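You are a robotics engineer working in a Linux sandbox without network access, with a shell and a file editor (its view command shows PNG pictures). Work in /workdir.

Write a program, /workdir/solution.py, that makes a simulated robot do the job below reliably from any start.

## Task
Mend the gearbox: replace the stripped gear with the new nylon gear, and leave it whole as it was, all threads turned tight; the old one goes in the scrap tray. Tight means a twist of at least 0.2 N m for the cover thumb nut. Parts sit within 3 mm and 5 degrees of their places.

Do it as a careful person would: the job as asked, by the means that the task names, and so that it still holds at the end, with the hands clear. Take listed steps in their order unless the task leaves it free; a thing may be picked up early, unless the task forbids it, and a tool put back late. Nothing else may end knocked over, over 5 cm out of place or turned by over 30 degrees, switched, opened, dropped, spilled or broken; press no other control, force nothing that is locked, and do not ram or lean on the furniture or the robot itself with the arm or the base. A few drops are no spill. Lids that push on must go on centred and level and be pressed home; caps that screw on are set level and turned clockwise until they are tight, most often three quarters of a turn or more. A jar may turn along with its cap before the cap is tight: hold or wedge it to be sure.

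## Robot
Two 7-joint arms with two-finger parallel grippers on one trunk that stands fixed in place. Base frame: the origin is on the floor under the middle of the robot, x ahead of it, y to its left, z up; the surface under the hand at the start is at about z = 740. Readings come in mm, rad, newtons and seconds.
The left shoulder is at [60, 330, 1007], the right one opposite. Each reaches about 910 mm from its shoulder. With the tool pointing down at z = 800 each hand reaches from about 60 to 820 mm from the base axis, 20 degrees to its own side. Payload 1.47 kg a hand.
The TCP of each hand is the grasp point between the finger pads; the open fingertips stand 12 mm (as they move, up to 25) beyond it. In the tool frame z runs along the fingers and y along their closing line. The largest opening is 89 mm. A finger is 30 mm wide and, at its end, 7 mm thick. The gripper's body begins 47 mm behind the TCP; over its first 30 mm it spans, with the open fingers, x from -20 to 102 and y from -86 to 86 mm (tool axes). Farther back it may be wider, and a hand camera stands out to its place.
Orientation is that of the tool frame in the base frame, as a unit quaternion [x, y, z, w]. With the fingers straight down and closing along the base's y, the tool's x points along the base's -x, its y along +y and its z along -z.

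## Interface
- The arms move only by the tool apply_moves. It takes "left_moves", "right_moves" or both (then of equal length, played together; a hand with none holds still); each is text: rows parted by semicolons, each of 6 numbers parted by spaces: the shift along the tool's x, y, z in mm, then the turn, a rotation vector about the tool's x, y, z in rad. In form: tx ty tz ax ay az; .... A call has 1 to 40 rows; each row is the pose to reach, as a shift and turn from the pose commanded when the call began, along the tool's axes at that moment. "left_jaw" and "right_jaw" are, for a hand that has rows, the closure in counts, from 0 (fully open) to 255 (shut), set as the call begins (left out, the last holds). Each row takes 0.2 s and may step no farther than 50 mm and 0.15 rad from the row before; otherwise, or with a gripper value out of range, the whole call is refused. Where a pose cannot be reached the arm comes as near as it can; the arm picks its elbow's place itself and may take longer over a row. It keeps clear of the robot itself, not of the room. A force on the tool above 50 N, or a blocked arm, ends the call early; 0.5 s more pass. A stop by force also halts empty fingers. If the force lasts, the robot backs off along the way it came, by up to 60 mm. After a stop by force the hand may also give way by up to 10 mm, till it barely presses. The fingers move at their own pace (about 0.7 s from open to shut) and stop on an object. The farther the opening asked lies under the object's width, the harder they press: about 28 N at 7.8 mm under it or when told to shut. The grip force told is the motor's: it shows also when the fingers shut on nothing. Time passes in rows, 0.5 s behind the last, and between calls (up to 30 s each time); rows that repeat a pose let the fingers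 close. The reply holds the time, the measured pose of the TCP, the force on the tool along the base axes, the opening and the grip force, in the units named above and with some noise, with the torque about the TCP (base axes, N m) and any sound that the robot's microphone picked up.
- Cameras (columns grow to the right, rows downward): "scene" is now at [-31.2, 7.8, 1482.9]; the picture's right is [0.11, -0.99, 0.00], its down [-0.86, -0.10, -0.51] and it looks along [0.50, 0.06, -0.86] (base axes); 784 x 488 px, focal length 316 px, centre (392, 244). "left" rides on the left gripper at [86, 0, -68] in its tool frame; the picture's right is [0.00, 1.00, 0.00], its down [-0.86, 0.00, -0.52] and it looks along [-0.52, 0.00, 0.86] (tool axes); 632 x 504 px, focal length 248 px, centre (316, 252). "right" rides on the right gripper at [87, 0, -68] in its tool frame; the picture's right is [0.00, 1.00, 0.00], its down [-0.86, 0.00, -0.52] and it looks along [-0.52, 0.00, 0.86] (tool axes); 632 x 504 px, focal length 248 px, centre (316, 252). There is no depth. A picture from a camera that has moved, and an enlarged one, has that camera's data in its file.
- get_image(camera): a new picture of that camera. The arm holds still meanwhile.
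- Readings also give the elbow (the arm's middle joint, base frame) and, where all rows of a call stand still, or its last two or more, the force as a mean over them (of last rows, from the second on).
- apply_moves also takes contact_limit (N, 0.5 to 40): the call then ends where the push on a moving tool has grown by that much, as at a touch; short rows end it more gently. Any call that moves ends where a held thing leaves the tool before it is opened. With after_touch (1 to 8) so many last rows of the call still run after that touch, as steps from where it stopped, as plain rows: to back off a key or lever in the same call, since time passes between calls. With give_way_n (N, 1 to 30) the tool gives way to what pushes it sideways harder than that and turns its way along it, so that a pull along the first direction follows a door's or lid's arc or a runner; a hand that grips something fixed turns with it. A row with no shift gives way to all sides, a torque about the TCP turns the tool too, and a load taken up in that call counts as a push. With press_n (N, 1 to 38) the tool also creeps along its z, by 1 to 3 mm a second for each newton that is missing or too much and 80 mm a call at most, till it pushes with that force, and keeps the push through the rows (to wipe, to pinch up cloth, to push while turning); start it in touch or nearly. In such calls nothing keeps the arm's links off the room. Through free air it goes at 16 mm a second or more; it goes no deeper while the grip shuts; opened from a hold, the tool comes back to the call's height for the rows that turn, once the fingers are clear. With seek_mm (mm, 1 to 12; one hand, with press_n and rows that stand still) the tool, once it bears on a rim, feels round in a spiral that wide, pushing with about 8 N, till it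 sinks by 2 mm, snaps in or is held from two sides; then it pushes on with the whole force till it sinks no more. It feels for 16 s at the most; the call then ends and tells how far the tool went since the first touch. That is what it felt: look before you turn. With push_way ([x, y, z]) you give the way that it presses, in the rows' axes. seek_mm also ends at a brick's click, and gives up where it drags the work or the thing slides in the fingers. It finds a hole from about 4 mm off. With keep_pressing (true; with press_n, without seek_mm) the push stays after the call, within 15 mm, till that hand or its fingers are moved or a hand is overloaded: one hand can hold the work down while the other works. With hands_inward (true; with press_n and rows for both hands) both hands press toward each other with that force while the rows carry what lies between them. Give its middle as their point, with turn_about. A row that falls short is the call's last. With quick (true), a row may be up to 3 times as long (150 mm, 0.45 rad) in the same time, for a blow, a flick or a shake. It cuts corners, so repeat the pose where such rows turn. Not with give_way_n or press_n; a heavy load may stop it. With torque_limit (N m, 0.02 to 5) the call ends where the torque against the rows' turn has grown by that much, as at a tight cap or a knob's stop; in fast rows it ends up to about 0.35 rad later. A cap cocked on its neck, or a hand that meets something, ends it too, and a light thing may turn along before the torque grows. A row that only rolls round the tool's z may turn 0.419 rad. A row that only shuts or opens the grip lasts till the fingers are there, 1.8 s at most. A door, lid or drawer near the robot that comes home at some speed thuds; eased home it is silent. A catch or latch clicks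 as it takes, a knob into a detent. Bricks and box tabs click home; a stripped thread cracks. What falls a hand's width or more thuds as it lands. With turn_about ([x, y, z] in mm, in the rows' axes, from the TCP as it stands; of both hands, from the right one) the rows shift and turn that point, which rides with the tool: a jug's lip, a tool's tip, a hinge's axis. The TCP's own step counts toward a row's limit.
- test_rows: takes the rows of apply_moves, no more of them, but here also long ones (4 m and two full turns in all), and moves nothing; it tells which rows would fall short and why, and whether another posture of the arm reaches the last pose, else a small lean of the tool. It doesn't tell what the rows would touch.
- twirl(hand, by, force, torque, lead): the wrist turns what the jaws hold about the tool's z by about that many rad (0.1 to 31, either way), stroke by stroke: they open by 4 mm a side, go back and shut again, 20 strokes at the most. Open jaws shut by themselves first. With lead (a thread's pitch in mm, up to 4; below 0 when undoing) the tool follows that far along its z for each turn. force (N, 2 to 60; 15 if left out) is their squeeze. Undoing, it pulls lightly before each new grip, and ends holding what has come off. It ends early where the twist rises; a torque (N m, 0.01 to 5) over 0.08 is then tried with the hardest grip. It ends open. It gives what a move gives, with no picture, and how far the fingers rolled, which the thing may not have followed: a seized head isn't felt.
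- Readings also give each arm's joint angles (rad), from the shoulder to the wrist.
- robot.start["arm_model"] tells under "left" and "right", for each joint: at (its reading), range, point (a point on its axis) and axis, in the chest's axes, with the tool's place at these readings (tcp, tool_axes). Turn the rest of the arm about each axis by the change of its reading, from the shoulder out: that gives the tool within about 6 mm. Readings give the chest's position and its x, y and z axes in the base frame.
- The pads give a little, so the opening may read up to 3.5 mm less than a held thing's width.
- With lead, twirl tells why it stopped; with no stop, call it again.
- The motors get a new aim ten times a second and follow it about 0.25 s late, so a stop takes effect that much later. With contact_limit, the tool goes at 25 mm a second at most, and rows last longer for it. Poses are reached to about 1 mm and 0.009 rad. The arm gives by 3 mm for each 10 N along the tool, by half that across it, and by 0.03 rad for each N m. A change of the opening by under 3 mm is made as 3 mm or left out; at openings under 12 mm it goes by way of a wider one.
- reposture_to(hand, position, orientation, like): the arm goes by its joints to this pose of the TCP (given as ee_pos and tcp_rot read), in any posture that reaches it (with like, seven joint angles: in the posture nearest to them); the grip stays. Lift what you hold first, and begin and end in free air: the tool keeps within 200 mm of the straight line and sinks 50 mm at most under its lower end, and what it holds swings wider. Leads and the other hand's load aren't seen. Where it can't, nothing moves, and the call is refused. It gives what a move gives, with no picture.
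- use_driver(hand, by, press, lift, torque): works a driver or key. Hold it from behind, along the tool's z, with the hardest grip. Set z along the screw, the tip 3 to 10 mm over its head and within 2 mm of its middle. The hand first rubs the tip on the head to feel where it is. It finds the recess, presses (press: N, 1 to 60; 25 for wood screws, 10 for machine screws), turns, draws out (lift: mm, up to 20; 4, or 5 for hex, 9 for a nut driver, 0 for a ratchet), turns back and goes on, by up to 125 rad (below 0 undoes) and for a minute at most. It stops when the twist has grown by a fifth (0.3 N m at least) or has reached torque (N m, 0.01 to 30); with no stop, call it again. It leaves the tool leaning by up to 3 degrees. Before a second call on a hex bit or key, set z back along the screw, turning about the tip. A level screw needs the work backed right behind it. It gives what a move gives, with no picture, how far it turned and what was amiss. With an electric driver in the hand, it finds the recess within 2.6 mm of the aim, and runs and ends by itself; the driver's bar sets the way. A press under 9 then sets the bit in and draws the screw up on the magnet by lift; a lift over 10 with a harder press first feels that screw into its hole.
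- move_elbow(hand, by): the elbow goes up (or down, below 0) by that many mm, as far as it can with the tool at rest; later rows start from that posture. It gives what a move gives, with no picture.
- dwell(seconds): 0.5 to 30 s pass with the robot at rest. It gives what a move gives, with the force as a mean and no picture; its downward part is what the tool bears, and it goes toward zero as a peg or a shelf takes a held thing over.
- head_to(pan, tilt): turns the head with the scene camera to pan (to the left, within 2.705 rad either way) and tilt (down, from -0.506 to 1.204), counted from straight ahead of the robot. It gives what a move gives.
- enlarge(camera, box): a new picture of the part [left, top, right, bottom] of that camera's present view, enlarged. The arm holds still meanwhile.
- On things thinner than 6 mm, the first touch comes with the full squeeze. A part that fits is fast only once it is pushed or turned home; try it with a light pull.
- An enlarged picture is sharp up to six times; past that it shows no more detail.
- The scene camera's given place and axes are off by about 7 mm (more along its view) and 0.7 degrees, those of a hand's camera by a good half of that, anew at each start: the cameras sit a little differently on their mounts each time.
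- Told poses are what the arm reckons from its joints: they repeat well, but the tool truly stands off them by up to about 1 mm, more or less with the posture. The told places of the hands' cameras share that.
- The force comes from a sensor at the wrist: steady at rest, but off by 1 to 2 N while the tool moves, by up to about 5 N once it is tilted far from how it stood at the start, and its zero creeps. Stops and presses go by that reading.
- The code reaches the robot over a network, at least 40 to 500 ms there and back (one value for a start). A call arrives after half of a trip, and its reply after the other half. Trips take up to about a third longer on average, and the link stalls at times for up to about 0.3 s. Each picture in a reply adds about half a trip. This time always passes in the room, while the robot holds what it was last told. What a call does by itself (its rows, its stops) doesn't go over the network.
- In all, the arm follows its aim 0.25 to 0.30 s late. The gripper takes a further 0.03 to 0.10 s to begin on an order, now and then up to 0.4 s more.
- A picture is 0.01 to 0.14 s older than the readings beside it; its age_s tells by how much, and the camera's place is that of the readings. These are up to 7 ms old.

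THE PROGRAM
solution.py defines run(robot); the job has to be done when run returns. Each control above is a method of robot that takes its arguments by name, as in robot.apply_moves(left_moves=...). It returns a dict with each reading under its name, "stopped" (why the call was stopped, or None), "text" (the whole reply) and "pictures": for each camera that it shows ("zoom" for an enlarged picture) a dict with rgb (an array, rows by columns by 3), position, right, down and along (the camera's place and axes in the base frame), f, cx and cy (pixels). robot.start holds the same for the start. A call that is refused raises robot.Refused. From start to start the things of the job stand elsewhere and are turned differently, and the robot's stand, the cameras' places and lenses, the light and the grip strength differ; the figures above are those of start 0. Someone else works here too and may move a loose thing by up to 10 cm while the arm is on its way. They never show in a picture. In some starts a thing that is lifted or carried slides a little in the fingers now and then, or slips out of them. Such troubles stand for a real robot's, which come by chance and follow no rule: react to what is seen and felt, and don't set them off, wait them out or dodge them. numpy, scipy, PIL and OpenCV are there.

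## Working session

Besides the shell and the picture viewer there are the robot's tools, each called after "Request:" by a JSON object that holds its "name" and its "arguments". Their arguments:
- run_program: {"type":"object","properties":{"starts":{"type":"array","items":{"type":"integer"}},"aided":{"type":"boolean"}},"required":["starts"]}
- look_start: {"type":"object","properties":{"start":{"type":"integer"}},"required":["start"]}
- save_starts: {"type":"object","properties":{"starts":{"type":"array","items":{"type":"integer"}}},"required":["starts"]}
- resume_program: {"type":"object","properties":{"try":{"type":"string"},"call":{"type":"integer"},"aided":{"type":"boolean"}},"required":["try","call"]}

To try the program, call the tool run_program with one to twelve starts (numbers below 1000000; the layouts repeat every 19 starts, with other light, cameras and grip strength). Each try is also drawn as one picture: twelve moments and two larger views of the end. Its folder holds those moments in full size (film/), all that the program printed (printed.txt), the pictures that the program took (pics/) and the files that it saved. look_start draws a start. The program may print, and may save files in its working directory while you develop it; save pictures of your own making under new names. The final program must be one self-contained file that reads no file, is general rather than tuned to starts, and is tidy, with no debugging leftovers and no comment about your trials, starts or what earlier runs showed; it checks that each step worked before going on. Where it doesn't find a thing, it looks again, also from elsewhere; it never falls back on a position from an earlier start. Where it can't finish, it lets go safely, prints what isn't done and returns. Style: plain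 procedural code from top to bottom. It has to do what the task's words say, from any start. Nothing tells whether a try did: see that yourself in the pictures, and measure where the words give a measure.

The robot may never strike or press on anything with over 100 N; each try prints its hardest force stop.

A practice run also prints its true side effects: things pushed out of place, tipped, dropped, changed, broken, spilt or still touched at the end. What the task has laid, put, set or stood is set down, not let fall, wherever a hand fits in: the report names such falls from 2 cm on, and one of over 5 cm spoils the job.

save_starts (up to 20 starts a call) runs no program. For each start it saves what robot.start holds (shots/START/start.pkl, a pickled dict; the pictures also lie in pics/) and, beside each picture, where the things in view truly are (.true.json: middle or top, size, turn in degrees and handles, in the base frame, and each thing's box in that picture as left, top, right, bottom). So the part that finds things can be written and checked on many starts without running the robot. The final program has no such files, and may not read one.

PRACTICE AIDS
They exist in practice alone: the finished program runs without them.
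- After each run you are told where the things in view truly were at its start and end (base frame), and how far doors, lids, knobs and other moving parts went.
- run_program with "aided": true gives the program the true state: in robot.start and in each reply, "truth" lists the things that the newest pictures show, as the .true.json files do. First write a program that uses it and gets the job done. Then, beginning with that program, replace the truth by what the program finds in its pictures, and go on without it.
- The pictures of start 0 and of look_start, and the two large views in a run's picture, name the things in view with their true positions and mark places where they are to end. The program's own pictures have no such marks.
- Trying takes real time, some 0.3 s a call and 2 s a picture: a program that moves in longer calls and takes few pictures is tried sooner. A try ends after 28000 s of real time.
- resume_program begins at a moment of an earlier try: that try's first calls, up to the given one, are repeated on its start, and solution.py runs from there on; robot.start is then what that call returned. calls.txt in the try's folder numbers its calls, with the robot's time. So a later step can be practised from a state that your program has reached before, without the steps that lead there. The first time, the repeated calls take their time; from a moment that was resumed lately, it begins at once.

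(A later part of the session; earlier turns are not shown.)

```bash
        job["lies"][name] = (position + axes @ job["hold"][0], axes @ job["hold"][1])
    rise(hand)


def see_hold(hand):
    """Measure how the held part sits between the fingers, where it may have slid or swung."""
    name = job["held"]
    shape = PARTS[name]
    position, axes = tool_pose(hand)
    foot, part_axes = position + axes @ job["hold"][0], axes @ job["hold"][1]
    view = close_view(hand, foot + UP * shape["height"] / 2, shape["radius"] + 14)
    spread = (3, 0.5, 2, 0, 0.08, 0.1 * (name == "cover"))
    best = (None, 0.4)
    for x, z, swing in [(0, 0, 0)] + [(x, z, s) for s in (0, -0.12, 0.12) for z in (0, 4) for x in (0, -4, 4)][1:]:
        start = (foot + axes @ (x, 0, z), turn(axes[:, 1] * swing) @ part_axes)
        pose, share = fit(shape, [view], start, spread, axes)
        if share > best[1]:
            best = (pose, share)
        if best[1] > 0.55:
            break
    if not best[0]:
        raise Setback("the %s does not sit well in the fingers" % name)
    job["hold"] = ((best[0][0] - position) @ axes, axes.T @ best[0][1])


def tool_for(foot, yaw):
    """The tool pose that stands the held part upright with this heading and its underside there."""
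    axes = yawed(yaw) @ job["hold"][1].T
    return foot - axes @ job["hold"][0], axes


def foot_height(hand):
    return placed(tool_pose(hand), job["hold"][0])[2]


def set_down(hand, foot, yaw):
    """Lower the held part till it bears, then let go."""
    travel(hand, *tool_for(foot + UP * 14, yaw))
    for _ in range(3):
        if not move(hand, *tool_for(at_height(foot, TABLE_Z - 4), yaw), 2.0, feel=3):
            break
        if foot_height(hand) < foot[2] + 4:
            break
    release(hand)


def spot_is_bare(hand, name, foot, yaw):
    """Look whether nothing lies on the board where the held part is to go."""
    look_from(hand, foot, yaw, beyond=20 + min(PARTS[name]["radius"], 35), z=clear_height(hand))
    view = close_view(hand, foot, PARTS[name]["radius"] + 25)
    x, y = np.mgrid[-80:81:2, -80:81:2]
    points = np.c_[x.ravel(), y.ravel(), np.zeros(x.size)]
    points = points[outside(footprint(name), (np.zeros(3), np.eye(3)), points) < 8]
    image = cv2.GaussianBlur(view["rgb"].astype(np.float32), (0, 0), 2) + 5
    colours = sample(image, project(view, placed((foot, yawed(yaw)), points))[None])[0]
    brightness = colours.mean(1)
    hue = colours / brightness[:, None]
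    odd = (np.abs(hue - np.median(hue, axis=0)).max(1) > 0.1) | (brightness < 0.5 * np.median(brightness))
    return odd.mean() < 0.02


def free_spots(hand, name):
    """Places on the board with room for a part and the fingers, the handiest first."""
    start = job["aim"][hand][0]
    edge = outline(footprint(name), 0, spacing=15.0)[:, :3]
    spots = []
    for x in np.arange(-90, 61, 15):
        for y in np.arange(-270, 271, 15):
            foot = placed(job["board"], (x, y, 0))
            yaw = easy_heading(hand, foot)
            rim = placed((foot, yawed(yaw)), edge)
            if 330 < stretch(hand, foot) < 620 and np.all(np.abs(rim - job["board"][0]) < (112, 288, 1)):
                room = room_around(np.vstack([rim, finger_points(foot, yaw, name)]), name)
                if room > 4:
                    spots.append((apart(foot, start) - 5 * min(room, 28), foot, yaw))
    return [spot[1:] for spot in sorted(spots, key=lambda spot: spot[0])]


def lay_aside(hand):
    """Set the held part down on a free place of the board."""
    name = job["held"]
    taken = []
    for foot, yaw in free_spots(hand, name):
        if len(taken) < 6 and all(apart(foot, other) > 50 for other in taken):
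            if spot_is_bare(hand, name, foot, yaw):
                set_down(hand, foot, yaw)
                return
            taken.append(foot)
    raise Stuck("there is no room on the board for the %s" % name)


def twirl(hand, by, **options):
    reply = job["robot"].twirl(hand=hand, by=by, lead=np.sign(by) * PITCH, force=25, **options)
    return take_reading(hand, reply)


def unscrew(hand, name):
    for _ in range(5):
        reply = twirl(hand, -31)
        if reply[hand + "_grasp_force"] > 5 and abs(opening(hand) - NUT["width"]) < 3:
            return
    raise Setback("the %s does not come off" % name)


def take(name, *errands):
    """Pick a part up from wherever it is, with a hand that also reaches the errands' places."""
    hand = None
    if name in job["lies"] or name == "new gear":
        hand = find_part(name, *errands)
    if on_seat(name):
        hand = hand_for(seat_of(name)[0], over_case(), *errands)
        locate_case(hand)
        pose = seat_of(name)
        grasp(hand, name, pose, pose[1] @ DOWN)
        if name in NUTS:
            unscrew(hand, name)
    else:
        pose = job["lies"][name]
        if tilt(pose[1]) > 0.6:
            raise Stuck("the %s has toppled" % name)
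        grasp(hand, name, pose, grip_axes(hand, name, pose))
    lift(hand, name)
    return hand


def recover():
    """After a setback: lay down what is held, and get the open hand clear."""
    hand = job["hand"]
    if job["held"]:
        rise(hand)
        lay_aside(hand)
    elif job["aim"][hand][0][2] < clear_height(hand) - 2:
        if job["reading"][hand + "_grasp_force"] > 5:
            set_jaw(hand, jaw_for(opening(hand) + 13))
        rise(hand)


def persist(step, *arguments):
    """Do a step, again and again after setbacks."""
    for attempt in range(TRIES):
        try:
            if attempt:
                recover()
            return step(*arguments)
        except Setback as trouble:
            print("Trying again:", trouble)
    raise Stuck("it went wrong %d times" % TRIES)


# ---------------------------------------------------------------- the steps of the job

def take_off(name):
    """Take a nut or the cover off the gearbox and lay it on the board."""
    if name in job["lies"]:
        find_part(name)
        pose = job["lies"][name]
        if pose[0][2] < BOARD_Z + 3 and tilt(pose[1]) < 0.1:
            return
    lay_aside(take(name))


def scrap_old_gear():
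    name = "stripped gear"
    hand = take(name, job["tray"][0])
    for z in (LOOK_Z + 15, 980):
        look_from(hand, job["tray"][0], easy_heading(hand, job["tray"][0]), beyond=25, z=z)
        tray = tray_in(wide_view(hand))
        if tray:
            break
    else:
        lay_aside(hand)
        find_tray()
        raise Setback("the scrap tray has been moved")
    job["tray"] = tray
    set_down(hand, tray[0] + UP * 4, easy_heading(hand, tray[0]))
    look_from(hand, tray[0], easy_heading(hand, tray[0]), beyond=25, z=LOOK_Z + 15)
    view = wide_view(hand)
    found = part_blobs(view, PARTS[name], tray[0] + UP * 16)
    tray = tray_in(view)
    if not (found and tray and apart(found[0]["place"], tray[0]) < TRAY_HALF - 15):
        raise Setback("the stripped gear is not in the tray")


def fetch(name):
    """Measure the case and pick a part up with one and the same hand, so that its errors cancel."""
    hand = hand_for(job["lies"].get(name, job["case"])[0], over_case())
    locate_case(hand)
    if take(name, over_case()) != hand:
        locate_case(job["hand"])
    return job["hand"]


def put_on(hand, name, above_seat=0.0):
    """Lower the held part over its shaft or studs till it bears that far above its seat."""
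    foot, axes = seat_of(name)
    foot = foot + UP * above_seat
    yaw = heading(axes) if name == "cover" else easy_heading(hand, foot)
    travel(hand, *tool_for(at_height(foot, CLEAR_Z), yaw))
    see_hold(hand)
    move(hand, *tool_for(at_height(foot, STUD_Z + 4), yaw), 4.0)
    if not move(hand, *tool_for(foot - UP * 4, yaw), 1.5, feel=4):
        raise Setback("the %s met nothing at its seat" % name)
    press(hand, 7)
    if foot_height(hand) > foot[2] + 2:
        press(hand, 8, seek_mm=4)
    if abs(foot_height(hand) - foot[2] + 0.5) > 2.5:
        raise Setback("the %s does not go home" % name)


def check_seated(hand, name):
    """Look whether a part sits level in its place on the case."""
    view = locate_case(hand)
    seat = seat_of(name)
    pose, share = fit(PARTS[name], [view], seat, (2, 2, 2, 0.03, 0.03, 0.03 * (name == "cover")))
    if share < 0.4 or np.linalg.norm(pose[0] - seat[0]) > 2.5 or tilt(pose[1]) > 0.07:
        raise Setback("the %s is not in its place" % name)
    del job["lies"][name]


def fit_part(name):
    """Put the new gear or the cover in its place."""
    hand = fetch(name)
    put_on(hand, name)
    release(hand)
    check_seated(hand, name)


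def screw_on(name):
    hand = fetch(name)
    put_on(hand, name, THREAD_RISE)
    job["held"], job["lies"][name] = None, seat_of(name)
    for _ in range(5):
        reply = twirl(hand, 31, torque=TIGHTEN)
        if reply["stopped"]:
            break
    rise(hand)
    locate_case(hand)
    seat = seat_of(name)
    grasp(hand, name, (seat[0] + UP, seat[1]), seat[1] @ DOWN)
    reply = twirl(hand, 4, torque=TIGHTEN)
    rise(hand)
    check_seated(hand, name)


def begin(robot):
    start = robot.start
    job.clear()
    job.update(robot=robot, aim={}, doubt={}, lens={}, lies={}, held=None, hand="right",
               mount={camera: np.zeros(6) for camera in ("scene", *SIDE)})
    for hand in SIDE:
        take_reading(hand, start)
        position, axes = tool_pose(hand)
        picture = start["pictures"][hand]
        job["lens"][hand] = dict(picture, position=(picture["position"] - position) @ axes,
                                 **{key: picture[key] @ axes for key in ("right", "down", "along")})


def survey():
    find_gearbox()
    view = find_tray()
    for pose in candidates("new gear", view)[:1]:
        job["lies"]["new gear"] = pose


def run(robot):
    begin(robot)
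    steps = [("find the gearbox", survey),
             *[("take the %s off" % name, take_off, name) for name in (*NUTS, "cover")],
             ("put the stripped gear in the scrap tray", scrap_old_gear),
             ("put the new gear in", fit_part, "new gear"),
             ("put the cover on", fit_part, "cover"),
             *[("screw the %s tight" % name, screw_on, name) for name in NUTS]]
    try:
        while steps:
            persist(*steps[0][1:])
            steps.pop(0)
        print("The gearbox is mended.")
    except (Stuck, robot.Refused) as trouble:
        print("Stopped, as %s. Not done: %s." % (trouble, "; ".join(step[0] for step in steps)))
    try:
        recover()
        for hand in SIDE:
            park(hand)
    except (Setback, Stuck, robot.Refused) as trouble:
        print("The hands could not be cleared:", trouble)
EOF
cat > dev/wrap.py <<'EOF'


# ---- development wrapper
import builtins, pickle, time as _time
_run = run
def _log(*a):
    with open("log.txt", "a") as f: builtins.print(*a, file=f)
def print(*a):
    _log("PRINT", *a); builtins.print(*a)
def _f(x):
    if isinstance(x, tuple) and len(x) == 2 and getattr(x[1], "shape", None) == (3, 3):
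        return "(%s yaw %.1f tilt %.1f)" % (np.round(x[0], 1), np.degrees(heading(x[1])), np.degrees(tilt(x[1])))
    if isinstance(x, tuple): return "(" + ", ".join(_f(y) for y in x) + ")"
    if isinstance(x, dict): return "{}"
    if isinstance(x, list): return "[%d]" % len(x)
    if isinstance(x, (float, np.floating)): return "%.2f" % x
    if isinstance(x, np.ndarray): return str(np.round(x, 1)) if x.size < 8 else "arr"
    return str(x)
def _trace(name, pre=False):
    fn = globals()[name]
    def g(*a, **k):
        if pre: _log("==", name, *[x for x in a if isinstance(x, str)])
        r = fn(*a, **k)
        if not pre: _log("   ", name, *[x for x in a if isinstance(x, str)], "->", _f(r))
        if name == "see_hold": _log("    HOLD", np.round(job["hold"][0], 2), np.round(np.degrees(turn_vector(job["hold"][1] @ DOWN)), 1))
        if name == "calibrate": _log("    MOUNT", np.round(job["mount"][a[0]], 4).tolist(), _f(job["case"]))
        return r
    globals()[name] = g
for _n in ("fit", "match_outline", "measure", "tray_in", "spot_is_bare", "see_hold", "calibrate"): _trace(_n)
for _n in ("take_off", "scrap_old_gear", "fit_part", "screw_on", "recover", "find_part", "locate_case", "put_on", "check_seated", "lay_aside", "grasp"): _trace(_n, True)
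class _Robot:
    def __init__(self, r):
        self._r = r; self.start = r.start; self.Refused = r.Refused; self.n = 0; self.last = {}
    def __getattr__(self, name):
        def call(**k):
            state = {a: b for a, b in job.items() if a not in ("robot", "lens", "reading")}
            r = getattr(self._r, name)(**k); self.n += 1
            hand = k.get("hand") or ("left" if "left_moves" in k else "right")
            if "left_ee_pos" in r:
                extra = [l for l in r["text"].split("\n") if not l.startswith(("left", "right", "chest", "head", "time", "stopped"))]
                _log("#%d" % self.n, name[:5], hand[0], "t%.0f" % r["time"], r[hand + "_ee_pos"], "h%.0f" % np.degrees(heading(Rotation.from_quat(r[hand + "_tcp_rot"]).as_matrix())),
                     "F", r[hand + "_ft_force"], "w", r[hand + "_width"], "g", r[hand + "_grasp_force"], "el", [int(x) for x in r[hand + "_elbow"][:2]],
                     {a: b for a, b in k.items() if "moves" not in a and a != "hand"} or "", (r["stopped"] or "").split(";")[0][-90:], extra or "")
            else:
                _log("#%d" % self.n, name, k.get("camera"))
                pic = dict(list(r["pictures"].values())[0])
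                pic["jpg"] = cv2.imencode(".png", pic.pop("rgb"))[1]
                pickle.dump({"pic": pic, "state": state, "reading": {a: b for a, b in job["reading"].items() if a != "pictures"}, "camera": k.get("camera"), "truth": r.get("truth")}, open("p%04d.pkl" % self.n, "wb"))
                for t in r.get("truth") or []:
                    key = (t["name"], tuple(t.get("centre", ())), t["yaw"], t.get("tilt"))
                    if key not in self.last and "centre" in t and any(w in t["name"] for w in ("gear ", " gear", "nut", "tray")):
                        self.last[key] = 1; _log("      TRUE", t["name"], t["centre"], "yaw", t["yaw"], "tilt", t["tilt"], t["foot_top_z"])
            return r
        return call
def run(robot):
    _run(_Robot(robot))
EOF
cat > dev/t_start.py <<'EOF'
import sys,pickle,json; sys.path.insert(0,'dev')
from main import *
import glob
for d in sorted(glob.glob('shots/*'),key=lambda s:int(s.split('/')[1])):
    st=pickle.load(open(d+'/start.pkl','rb'))
    T={t['name']:np.array(t.get('centre',[0,0,0])) for t in json.load(open(d+'/pics/000_scene.true.json'))['things']}
    v=view_of(st['pictures']['scene'])
    job.update(board=(at_height(T['gear cover'],BOARD_Z),np.eye(3)),lies={},case=(at_height(T['gear cover'],CASE_Z),np.eye(3)))
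    tr=tray_in(v)
    print(d,[(np.round(c-T['gear cover'])[:2].tolist(),round(y,2)) for c,y in nut_pairs(v)],'tray',tr and np.round(tr[0]-T['scrap tray'])[:2],'gear',[np.round(p[0]-T['new nylon gear'])[:2].tolist() for p in candidates('new gear',v)])
EOF
python3 dev/t_start.py
```

```text
shots/0 [([5.0, 0.0], np.float64(-0.0))] tray [-3. -3.] gear [[2.0, 0.0]]
shots/1 [([-2.0, 2.0], np.float64(0.0))] tray [-11.   1.] gear [[-7.0, 3.0]]
shots/2 [([6.0, 24.0], np.float64(0.01))] tray [-3. 26.] gear [[3.0, 23.0]]
shots/3 [([5.0, 7.0], np.float64(0.01))] tray [-7.  2.] gear [[5.0, 9.0]]
shots/4 [([11.0, 4.0], np.float64(0.0))] tray [ 4. -1.] gear [[6.0, 5.0]]
shots/5 [([2.0, 1.0], np.float64(-0.0))] tray [-8. -1.] gear [[-2.0, 2.0]]
shots/6 [([10.0, 8.0], np.float64(0.01))] tray [3. 8.] gear [[7.0, 8.0]]
shots/7 [([1.0, -9.0], np.float64(0.0))] tray [ -7. -13.] gear [[-3.0, -8.0]]
shots/8 [([-3.0, -4.0], np.float64(0.0))] tray [-12.  -4.] gear [[-7.0, -4.0]]
shots/9 [([-7.0, -10.0], np.float64(-0.0))] tray [-17. -15.] gear [[-9.0, -7.0]]
shots/10 [([-13.0, -15.0], np.float64(-0.0))] tray [-21. -20.] gear [[-17.0, -12.0]]
shots/11 [([-24.0, -7.0], np.float64(0.0))] tray [-33. -10.] gear [[-23.0, -7.0]]
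shots/12 [([-4.0, -9.0], np.float64(0.01))] tray [-13.  -9.] gear [[-6.0, -10.0]]
shots/13 [([5.0, -0.0], np.float64(-0.01))] tray [-3. -2.] gear [[1.0, 2.0]]
shots/14 [([11.0, 4.0], np.float64(0.0))] tray [3. 6.] gear [[8.0, 4.0]]
shots/15 [([1.0, 7.0], np.float64(0.0))] tray [-8.  7.] gear [[-3.0, 5.0]]
shots/16 [([-0.0, 9.0], np.float64(0.01))] tray [-10.   7.] gear [[-2.0, 8.0]]
shots/17 [([19.0, -10.0], np.float64(0.01))] tray [ 12. -10.] gear [[17.0, -12.0]]
shots/18 [([10.0, 12.0], np.float64(-0.0))] tray [ 3. 13.] gear [[6.0, 14.0]]
```

```bash
cd /workdir && wc -l dev/main.py dev/wrap.py && sed -n 1,420p dev/main.py
```

```text
 1088 dev/main.py
   56 dev/wrap.py
 1144 total
"""Mend the gearbox: nuts and cover off, stripped gear to the scrap tray, new gear in, cover and nuts on.

Lengths are in mm and angles in rad. A pose is (position, axes) in the base frame; a part's pose
is that of the middle of its underside, with z along its axis.
"""
import cv2
import numpy as np
from scipy import ndimage
from scipy.optimize import least_squares
from scipy.spatial.transform import Rotation

# ---------------------------------------------------------------- the robot

SIDE = {"left": 1, "right": -1}
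SHOULDER = {"left": np.array([60.0, 330.0]), "right": np.array([60.0, -330.0])}
REACH = 700.0                           # level distance from the shoulder, tool pointing down
TIP = 25.0                              # nearly shut fingertips beyond the TCP
DOWN = np.diag([-1.0, 1.0, -1.0])       # tool axes: fingers down, camera toward the robot
UP = np.array([0.0, 0.0, 1.0])
SHUT = 255

# ---------------------------------------------------------------- the kit

TABLE_Z, BOARD_Z, TRAY_Z, CASE_Z, STUD_Z = 740.0, 749.0, 777.0, 795.0, 813.0
CLEAR_Z = 826.0                         # what passes at this height clears the whole gearbox
LOOK_Z = 865.0                          # TCP height for close looks
HIGH_Z = 1040.0                         # TCP height that clears the leaflet
STUD_Y = 58.0
PITCH = 1.0
THREAD_RISE = 6.0                       # a nut meets its thread this far above its tight place
TIGHTEN, TIGHT_ENOUGH = 0.3, 0.23       # N m
TRIES = 6

# Outlines are hulls of circles (x, y, radius); the case's origin is the gear shaft.
CASE_OUTLINE = [(0.8, 0, 46.4), (51.7, 0, 45.6), (-11.5, 61.3, 12.2), (-11.5, -61.3, 12.2),
                (15.4, 58.4, 15.1), (15.4, -58.4, 15.1)]
COVER_OUTLINE = [(0, 0, 34.85), (0, STUD_Y, 11.7), (0, -STUD_Y, 11.7)]
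TRAY_HALF = 55.0


def outline(circles, z, sign=0, spacing=2.0):
    """Edge points round a hull of circles, as rows of x, y, z, outward normal (2) and sign.

    The sign is 1 where the outside is brighter, -1 where it is darker, 0 where it may be either.
    """
    circles = np.array(circles, float)
    angle = np.linspace(0, 2 * np.pi, 721)
    way = np.c_[np.cos(angle), np.sin(angle)]
    outer = circles[(way @ circles[:, :2].T + circles[:, 2]).argmax(1)]
    path = outer[:, :2] + way * outer[:, 2:]
    length = np.r_[0, np.cumsum(np.linalg.norm(np.diff(path, axis=0), axis=1))]
    at = np.linspace(0, length[-1], max(24, int(length[-1] / spacing)), endpoint=False)
    x, y, angle = (np.interp(at, length, values) for values in (path[:, 0], path[:, 1], angle))
    return np.c_[x, y, np.full(len(x), z), np.cos(angle), np.sin(angle), np.full(len(x), sign)]


def drum(radius, height):
    """Points on both rims of a cylinder."""
    return np.vstack([outline([(0, 0, radius)], z, spacing=1.0)[:, :3] for z in (0.2, height - 0.2)])


CASE = {"edges": np.vstack([outline(CASE_OUTLINE, 0, 1), outline([(66.1, 0, 20.4)], 0, 1),
                            outline([(66.1, 0, 22.5)], 0, -1)]), "face": 0.0}
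HUB_EDGES = np.vstack([outline([(0, 0, 6.35)], 28, 1, 1.0), outline([(0, 0, 11.8)], 28)])

# grip: height of the fingertips on the part; width: what they close on; seat: place on the case.
NUT = {"colour": "red", "body": drum(12.7, 14), "edges": outline([(0, 0, 3.4)], 14, 1),
       "radius": 13.0, "height": 14.0, "area": 550.0, "grip": 2.5, "width": 25.3, "opening": 40.0}
GEAR = {"body": drum(26.55, 16), "edges": HUB_EDGES, "radius": 27.0, "height": 28.0, "area": 2200.0,
        "grip": 19.0, "width": 24.0, "opening": 38.0, "seat": (0, 0, -18.0)}
PARTS = {
    "left nut": dict(NUT, seat=(0, STUD_Y, 5.0)),
    "right nut": dict(NUT, seat=(0, -STUD_Y, 5.0)),
    "stripped gear": dict(GEAR, colour="tan", body=drum(25.8, 16)),
    "new gear": dict(GEAR, colour="blue"),
    "cover": {"edges": np.vstack([outline(COVER_OUTLINE, 4.8), outline([(0, STUD_Y, 3.7)], 5),
                                  outline([(0, -STUD_Y, 3.7)], 5), outline([(0, 0, 18)], 23),
                                  outline([(0, 0, 10.95)], 23)]),
              "face": 4.8, "radius": 70.0, "height": 23.0, "grip": 8.0, "width": 40.0,
              "opening": 56.0, "seat": (0, 0, 0.0)},
}
NUTS = ("right nut", "left nut")

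job = {}                                # all that the program has learnt so far


class Setback(Exception):
    """A step went wrong in a way that looking again and retrying may mend."""


class Stuck(Exception):
    """The job cannot go on."""


# ---------------------------------------------------------------- geometry

def turn(vector):
    return Rotation.from_rotvec(vector).as_matrix()


def turn_vector(axes):
    return Rotation.from_matrix(axes).as_rotvec()


def yawed(angle):
    return turn(UP * angle)


def heading(axes):
    return np.arctan2(-axes[0, 1], axes[1, 1])


def tilt(axes):
    return np.arccos(np.clip(axes[2, 2], -1, 1))


def leaning(axis):
    """The least turn that takes the vertical to this axis."""
    hinge = np.cross(UP, axis)
    if np.linalg.norm(hinge) < 1e-6:
        return np.eye(3) if axis[2] > 0 else DOWN
    return turn(hinge / np.linalg.norm(hinge) * np.arccos(np.clip(axis[2], -1, 1)))


def wrapped(angle, period=2 * np.pi):
    return (angle + period / 2) % period - period / 2


def placed(pose, points):
    return np.asarray(points, float) @ pose[1].T + pose[0]


def at_height(point, z):
    return np.array([point[0], point[1], z], float)


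def apart(a, b):
    return np.linalg.norm(np.asarray(a)[:2] - np.asarray(b)[:2])


def outside(circles, pose, points):
    """How far each point lies outside an outline that stands at this pose."""
    circles = np.array(circles, float)
    angle = np.linspace(0, 2 * np.pi, 48, endpoint=False)
    way = np.c_[np.cos(angle), np.sin(angle)]
    local = (np.atleast_2d(points)[:, :2] - pose[0][:2]) @ yawed(heading(pose[1]))[:2, :2]
    return (local @ way.T - (way @ circles[:, :2].T + circles[:, 2]).max(1)).max(1)


def seat_of(name):
    return placed(job["case"], PARTS[name]["seat"]), job["case"][1]


def footprint(name):
    return COVER_OUTLINE if name == "cover" else [(0, 0, PARTS[name]["radius"])]


# ---------------------------------------------------------------- moving the arms

def tool_pose(hand):
    reading = job["reading"]
    return (np.array(reading[hand + "_ee_pos"], float),
            Rotation.from_quat(reading[hand + "_tcp_rot"]).as_matrix())


def opening(hand):
    return job["reading"][hand + "_width"]


def jaw_for(width):
    return int(np.clip(round((89.0 - width) / 0.35), 0, SHUT))


def take_reading(hand, reply):
    """Keep a reply after which the hand's commanded pose is known only from its measured one."""
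    job["reading"] = reply
    job["aim"][hand] = tool_pose(hand)
    job["doubt"][hand] = np.ones(2)
    return reply


def follow_aim(hand, reply, goal, distance):
    """Rows count from the commanded pose, which is never told: filter it out of the readings."""
    job["reading"] = reply
    position, axes = tool_pose(hand)
    doubt = job["doubt"][hand] + [job["doubt"][hand][1] * (distance / 100) ** 2 + 0.03, 0.02]
    gain = doubt / (doubt + 1)
    job["doubt"][hand] = gain
    job["aim"][hand] = (goal[0] + gain[0] * (position - goal[0]),
                        goal[1] @ turn(gain[1] * turn_vector(goal[1].T @ axes)))


def send_rows(hand, rows, jaw=None, **options):
    options[hand + "_moves"] = "; ".join(" ".join("%.4f" % value for value in row) for row in rows)
    if jaw is not None:
        options[hand + "_jaw"] = jaw
    return job["robot"].apply_moves(**options)


def check_held(hand):
    name = job["held"]
    if name and hand == job["hand"] and opening(hand) < job["held width"] - 6:
        job["held"] = None
        job["lies"][name] = (at_height(tool_pose(hand)[0], BOARD_Z), np.eye(3))
        raise Setback("the %s slipped out of the fingers" % name)


def bearing(hand, position):
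    x, y = position[:2] - SHOULDER[hand]
    return np.arctan2(y, x)


def easy_heading(hand, position):
    """The heading nearest to straight ahead that keeps the wrist off its limit."""
    side = SIDE[hand]
    return side * max(0.0, side * bearing(hand, position) + 0.3)


def wrist_swing(hand, position, axes):
    """The turn about the vertical to this pose, the way round that the wrist allows."""
    start, start_axes = job["aim"][hand]
    side = SIDE[hand]
    swing = wrapped(heading(axes) - heading(start_axes))
    if abs(swing) < 0.2 and apart(start, position) < 60:
        return swing
    joint = job["reading"][hand + "_joint angles"][6] + np.pi
    wrist = joint + wrapped(side * (heading(start_axes) - bearing(hand, start)) - joint)
    wrist += side * (swing - bearing(hand, position) + bearing(hand, start))
    if wrist > 2 * np.pi - 0.4:
        return swing - side * 2 * np.pi
    return swing + side * 2 * np.pi if wrist < -0.6 else swing


def move(hand, position, axes, step=40.0, jaw=None, feel=None):
    """Go straight to a pose. With feel (N), stop at a touch; tell whether there was one."""
    options = {"contact_limit": feel} if feel else {}
    for _ in range(8):
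        start, start_axes = job["aim"][hand]
        shift = position - start
        swing = wrist_swing(hand, position, axes)
        lean = turn_vector(start_axes.T @ yawed(-swing) @ axes)
        angle = abs(swing) + np.linalg.norm(lean)
        count = int(max(np.linalg.norm(shift) / step, angle / 0.135)) + 1
        sent = min(count, 40, int(count * 2.8 / max(angle, 0.1)))
        path = [(start + shift * t, yawed(swing * t) @ start_axes @ turn(lean * t))
                for t in np.arange(1, sent + 1) / count]
        rows = [np.r_[(p - start) @ start_axes, turn_vector(start_axes.T @ a)] for p, a in path]
        reply = send_rows(hand, rows, jaw, **options)
        follow_aim(hand, reply, path[-1], np.linalg.norm(path[-1][0] - start))
        reached, reached_axes = tool_pose(hand)
        astray = (np.linalg.norm(reached - path[-1][0]) > 2.5
                  or np.linalg.norm(turn_vector(reached_axes.T @ path[-1][1])) > 0.03)
        if reply["stopped"] or astray:
            take_reading(hand, reply)
        check_held(hand)
        if reply["stopped"] and feel:
            return True
        if reply["stopped"]:
            raise Setback("the %s arm was %s" % (hand, reply["stopped"]))
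        if sent == count and not astray:
            return False
    raise Setback("the %s arm cannot reach %s" % (hand, np.round(position)))


def set_jaw(hand, jaw):
    reply = send_rows(hand, np.zeros((4, 6)), jaw)
    follow_aim(hand, reply, job["aim"][hand], 0.0)


def press(hand, force, **options):
    take_reading(hand, send_rows(hand, np.zeros((5, 6)), press_n=force, **options))
    check_held(hand)


def clear_height(hand):
    """The lowest TCP height at which the hand and its load pass over everything on the board."""
    load = job["held"] if hand == job["hand"] else None
    return CLEAR_Z + (max(TIP, job["hold"][0][2]) if load else TIP)


def rise(hand, z=None, step=20.0):
    position, axes = job["aim"][hand]
    z = z or clear_height(hand)
    if position[2] < z - 2:
        move(hand, at_height(position, z), axes, step)


def travel(hand, position, axes, jaw=None):
    """Go to a pose by a way that passes over the things on the board."""
    step = 25.0 if job["held"] else 40.0
    rise(hand)
    level = max(position[2], clear_height(hand))
    start = job["aim"][hand][0]
    if start[2] > level + 60 and apart(start, position) > 60:
        move(hand, at_height(position, level + 60), axes, step, jaw)
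    move(hand, at_height(position, level), axes, step, jaw)
    if position[2] < level - 0.5:
        move(hand, position, axes, 15.0)


def park(hand):
    """Out of the way: high up beside the gearbox, with the elbow in."""
    middle = job["board"][0][1] if "board" in job else 30.0
    position = np.array([400.0, middle + (330 if hand == "left" else -270), HIGH_Z])
    if np.linalg.norm(job["aim"][hand][0] - position) > 10:
        travel(hand, position, yawed(easy_heading(hand, position)) @ DOWN)


def stretch(hand, *points):
    return max(apart(SHOULDER[hand], point) for point in points)


def use_hand(hand):
    job["hand"] = hand
    park("left" if hand == "right" else "right")
    return hand


def hand_for(*points):
    """Get ready to work at these points with the hand that reaches them best."""
    return use_hand(min(SIDE, key=lambda hand: stretch(hand, *points) - 30 * (hand == job["hand"])))


# ---------------------------------------------------------------- pictures

def view_of(picture, mount=np.zeros(6)):
    """A picture with its camera's pose, corrected by the mount's error (shift and turn)."""
    told = np.array([picture["right"], picture["down"], picture["along"]], float).T
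    eye = np.array(picture["position"], float)
    return {"rgb": picture["rgb"], "f": picture["f"], "centre": np.array([picture["cx"], picture["cy"]]),
            "eye": eye + told @ mount[:3], "axes": told @ turn(mount[3:])}


def project(view, points):
    local = (np.asarray(points, float) - view["eye"]) @ view["axes"]
    return local[..., :2] / np.maximum(local[..., 2:], 1.0) * view["f"] + view["centre"]


def pixel_size(view, points):
    return (np.asarray(points, float) - view["eye"]) @ view["axes"][:, 2] / view["f"]


def cast(view, pixels, z):
    """Where the rays of these pixels meet the level z."""
    flat = (np.asarray(pixels, float) - view["centre"]) / view["f"]
    rays = np.concatenate([flat, np.ones_like(flat[..., :1])], -1) @ view["axes"].T
    return view["eye"] + rays * (z - view["eye"][2]) / np.minimum(rays[..., 2:], -1e-3)


def sample(image, pixels):
    pixels = (pixels - 0.5).astype(np.float32)
    return cv2.remap(image, pixels[..., 0], pixels[..., 1], cv2.INTER_LINEAR, borderMode=cv2.BORDER_REPLICATE)


def in_picture(view, pixels, margin=2):
    return np.all((pixels > margin) & (pixels < np.array(view["rgb"].shape[1::-1]) - margin), axis=-1)


def wide_view(camera):
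    picture = job["robot"].get_image(camera=camera)["pictures"][camera]
    return view_of(picture, job["mount"][camera])


def close_picture(hand, centre, radius):
    """An enlarged hand-camera picture of a level disc."""
    position, axes = tool_pose(hand)
    lens = job["lens"][hand]
    whole = view_of(dict(lens, position=position + axes @ lens["position"],
                         **{key: axes @ lens[key] for key in ("right", "down", "along")}), job["mount"][hand])
    pixels = project(whole, outline([(0, 0, radius)], 0, spacing=20.0)[:, :3] + centre)
    size = np.array(lens["rgb"].shape[1::-1])
    low = np.clip(pixels.min(0), 0, size - 40)
    high = np.clip(pixels.max(0), low + 40, size)
    box = [int(value) for value in (*low, *high)]
    return job["robot"].enlarge(camera=hand, box=box)["pictures"]["zoom"]


def close_view(hand, centre, radius):
    return view_of(close_picture(hand, centre, radius), job["mount"][hand])


def look_from(hand, target, yaw=0.0, beyond=0.0, z=LOOK_Z, jaw=None):
    """Bring the tool over a target, or so far beyond it that the camera looks straight down."""
    axes = yawed(yaw) @ DOWN
    travel(hand, at_height(target - beyond * axes[:, 0], max(z, clear_height(hand))), axes, jaw)


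# ---------------------------------------------------------------- finding things in pictures

def colour_mask(view, colour):
    red, green, blue = np.moveaxis(cv2.GaussianBlur(view["rgb"].astype(np.float32), (0, 0), 0.7), -1, 0)
    if colour == "red":
        return red - np.maximum(green, blue) > 0.48 * (red + 10)
    if colour == "blue":
        return (blue - red > 0.33 * (blue + 14)) & (blue > 1.1 * green)
    tan = (red - blue > 0.27 * (red + 14)) & (green > 0.72 * red) & (green < 0.99 * red) & (red > 60)
    return ndimage.binary_opening(tan)


def blobs(view, colour, z):
    """Patches of a colour, each with its hull (pixels), its place at level z and its cross-section."""
    mask = colour_mask(view, colour).astype(np.uint8)
    found = []
    for contour in cv2.findContours(mask, cv2.RETR_EXTERNAL, cv2.CHAIN_APPROX_NONE)[0]:
        if len(contour) < 10:
            continue
        corners = contour.reshape(-1, 1, 2) + np.array([(0.5, 0), (0, 0.5), (1, 0.5), (0.5, 1)])
        hull = cv2.convexHull(corners.reshape(-1, 2).astype(np.float32))[:, 0]
        moments = cv2.moments(hull)
        place = cast(view, np.array([moments["m10"], moments["m01"]]) / moments["m00"], z)
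        depth = pixel_size(view, place) * view["f"]
        area = moments["m00"] * pixel_size(view, place) ** 2 * depth / np.linalg.norm(place - view["eye"])
        found.append({"hull": hull, "place": place, "area": area, "whole": in_picture(view, hull).all()})
    return found


def part_blobs(view, shape, near, least=0.45):
    """Patches that have a part's colour and size, the nearest to a point first."""
    found = [blob for blob in blobs(view, shape["colour"], near[2])
             if least < blob["area"] / shape["area"] < 2.2]
```

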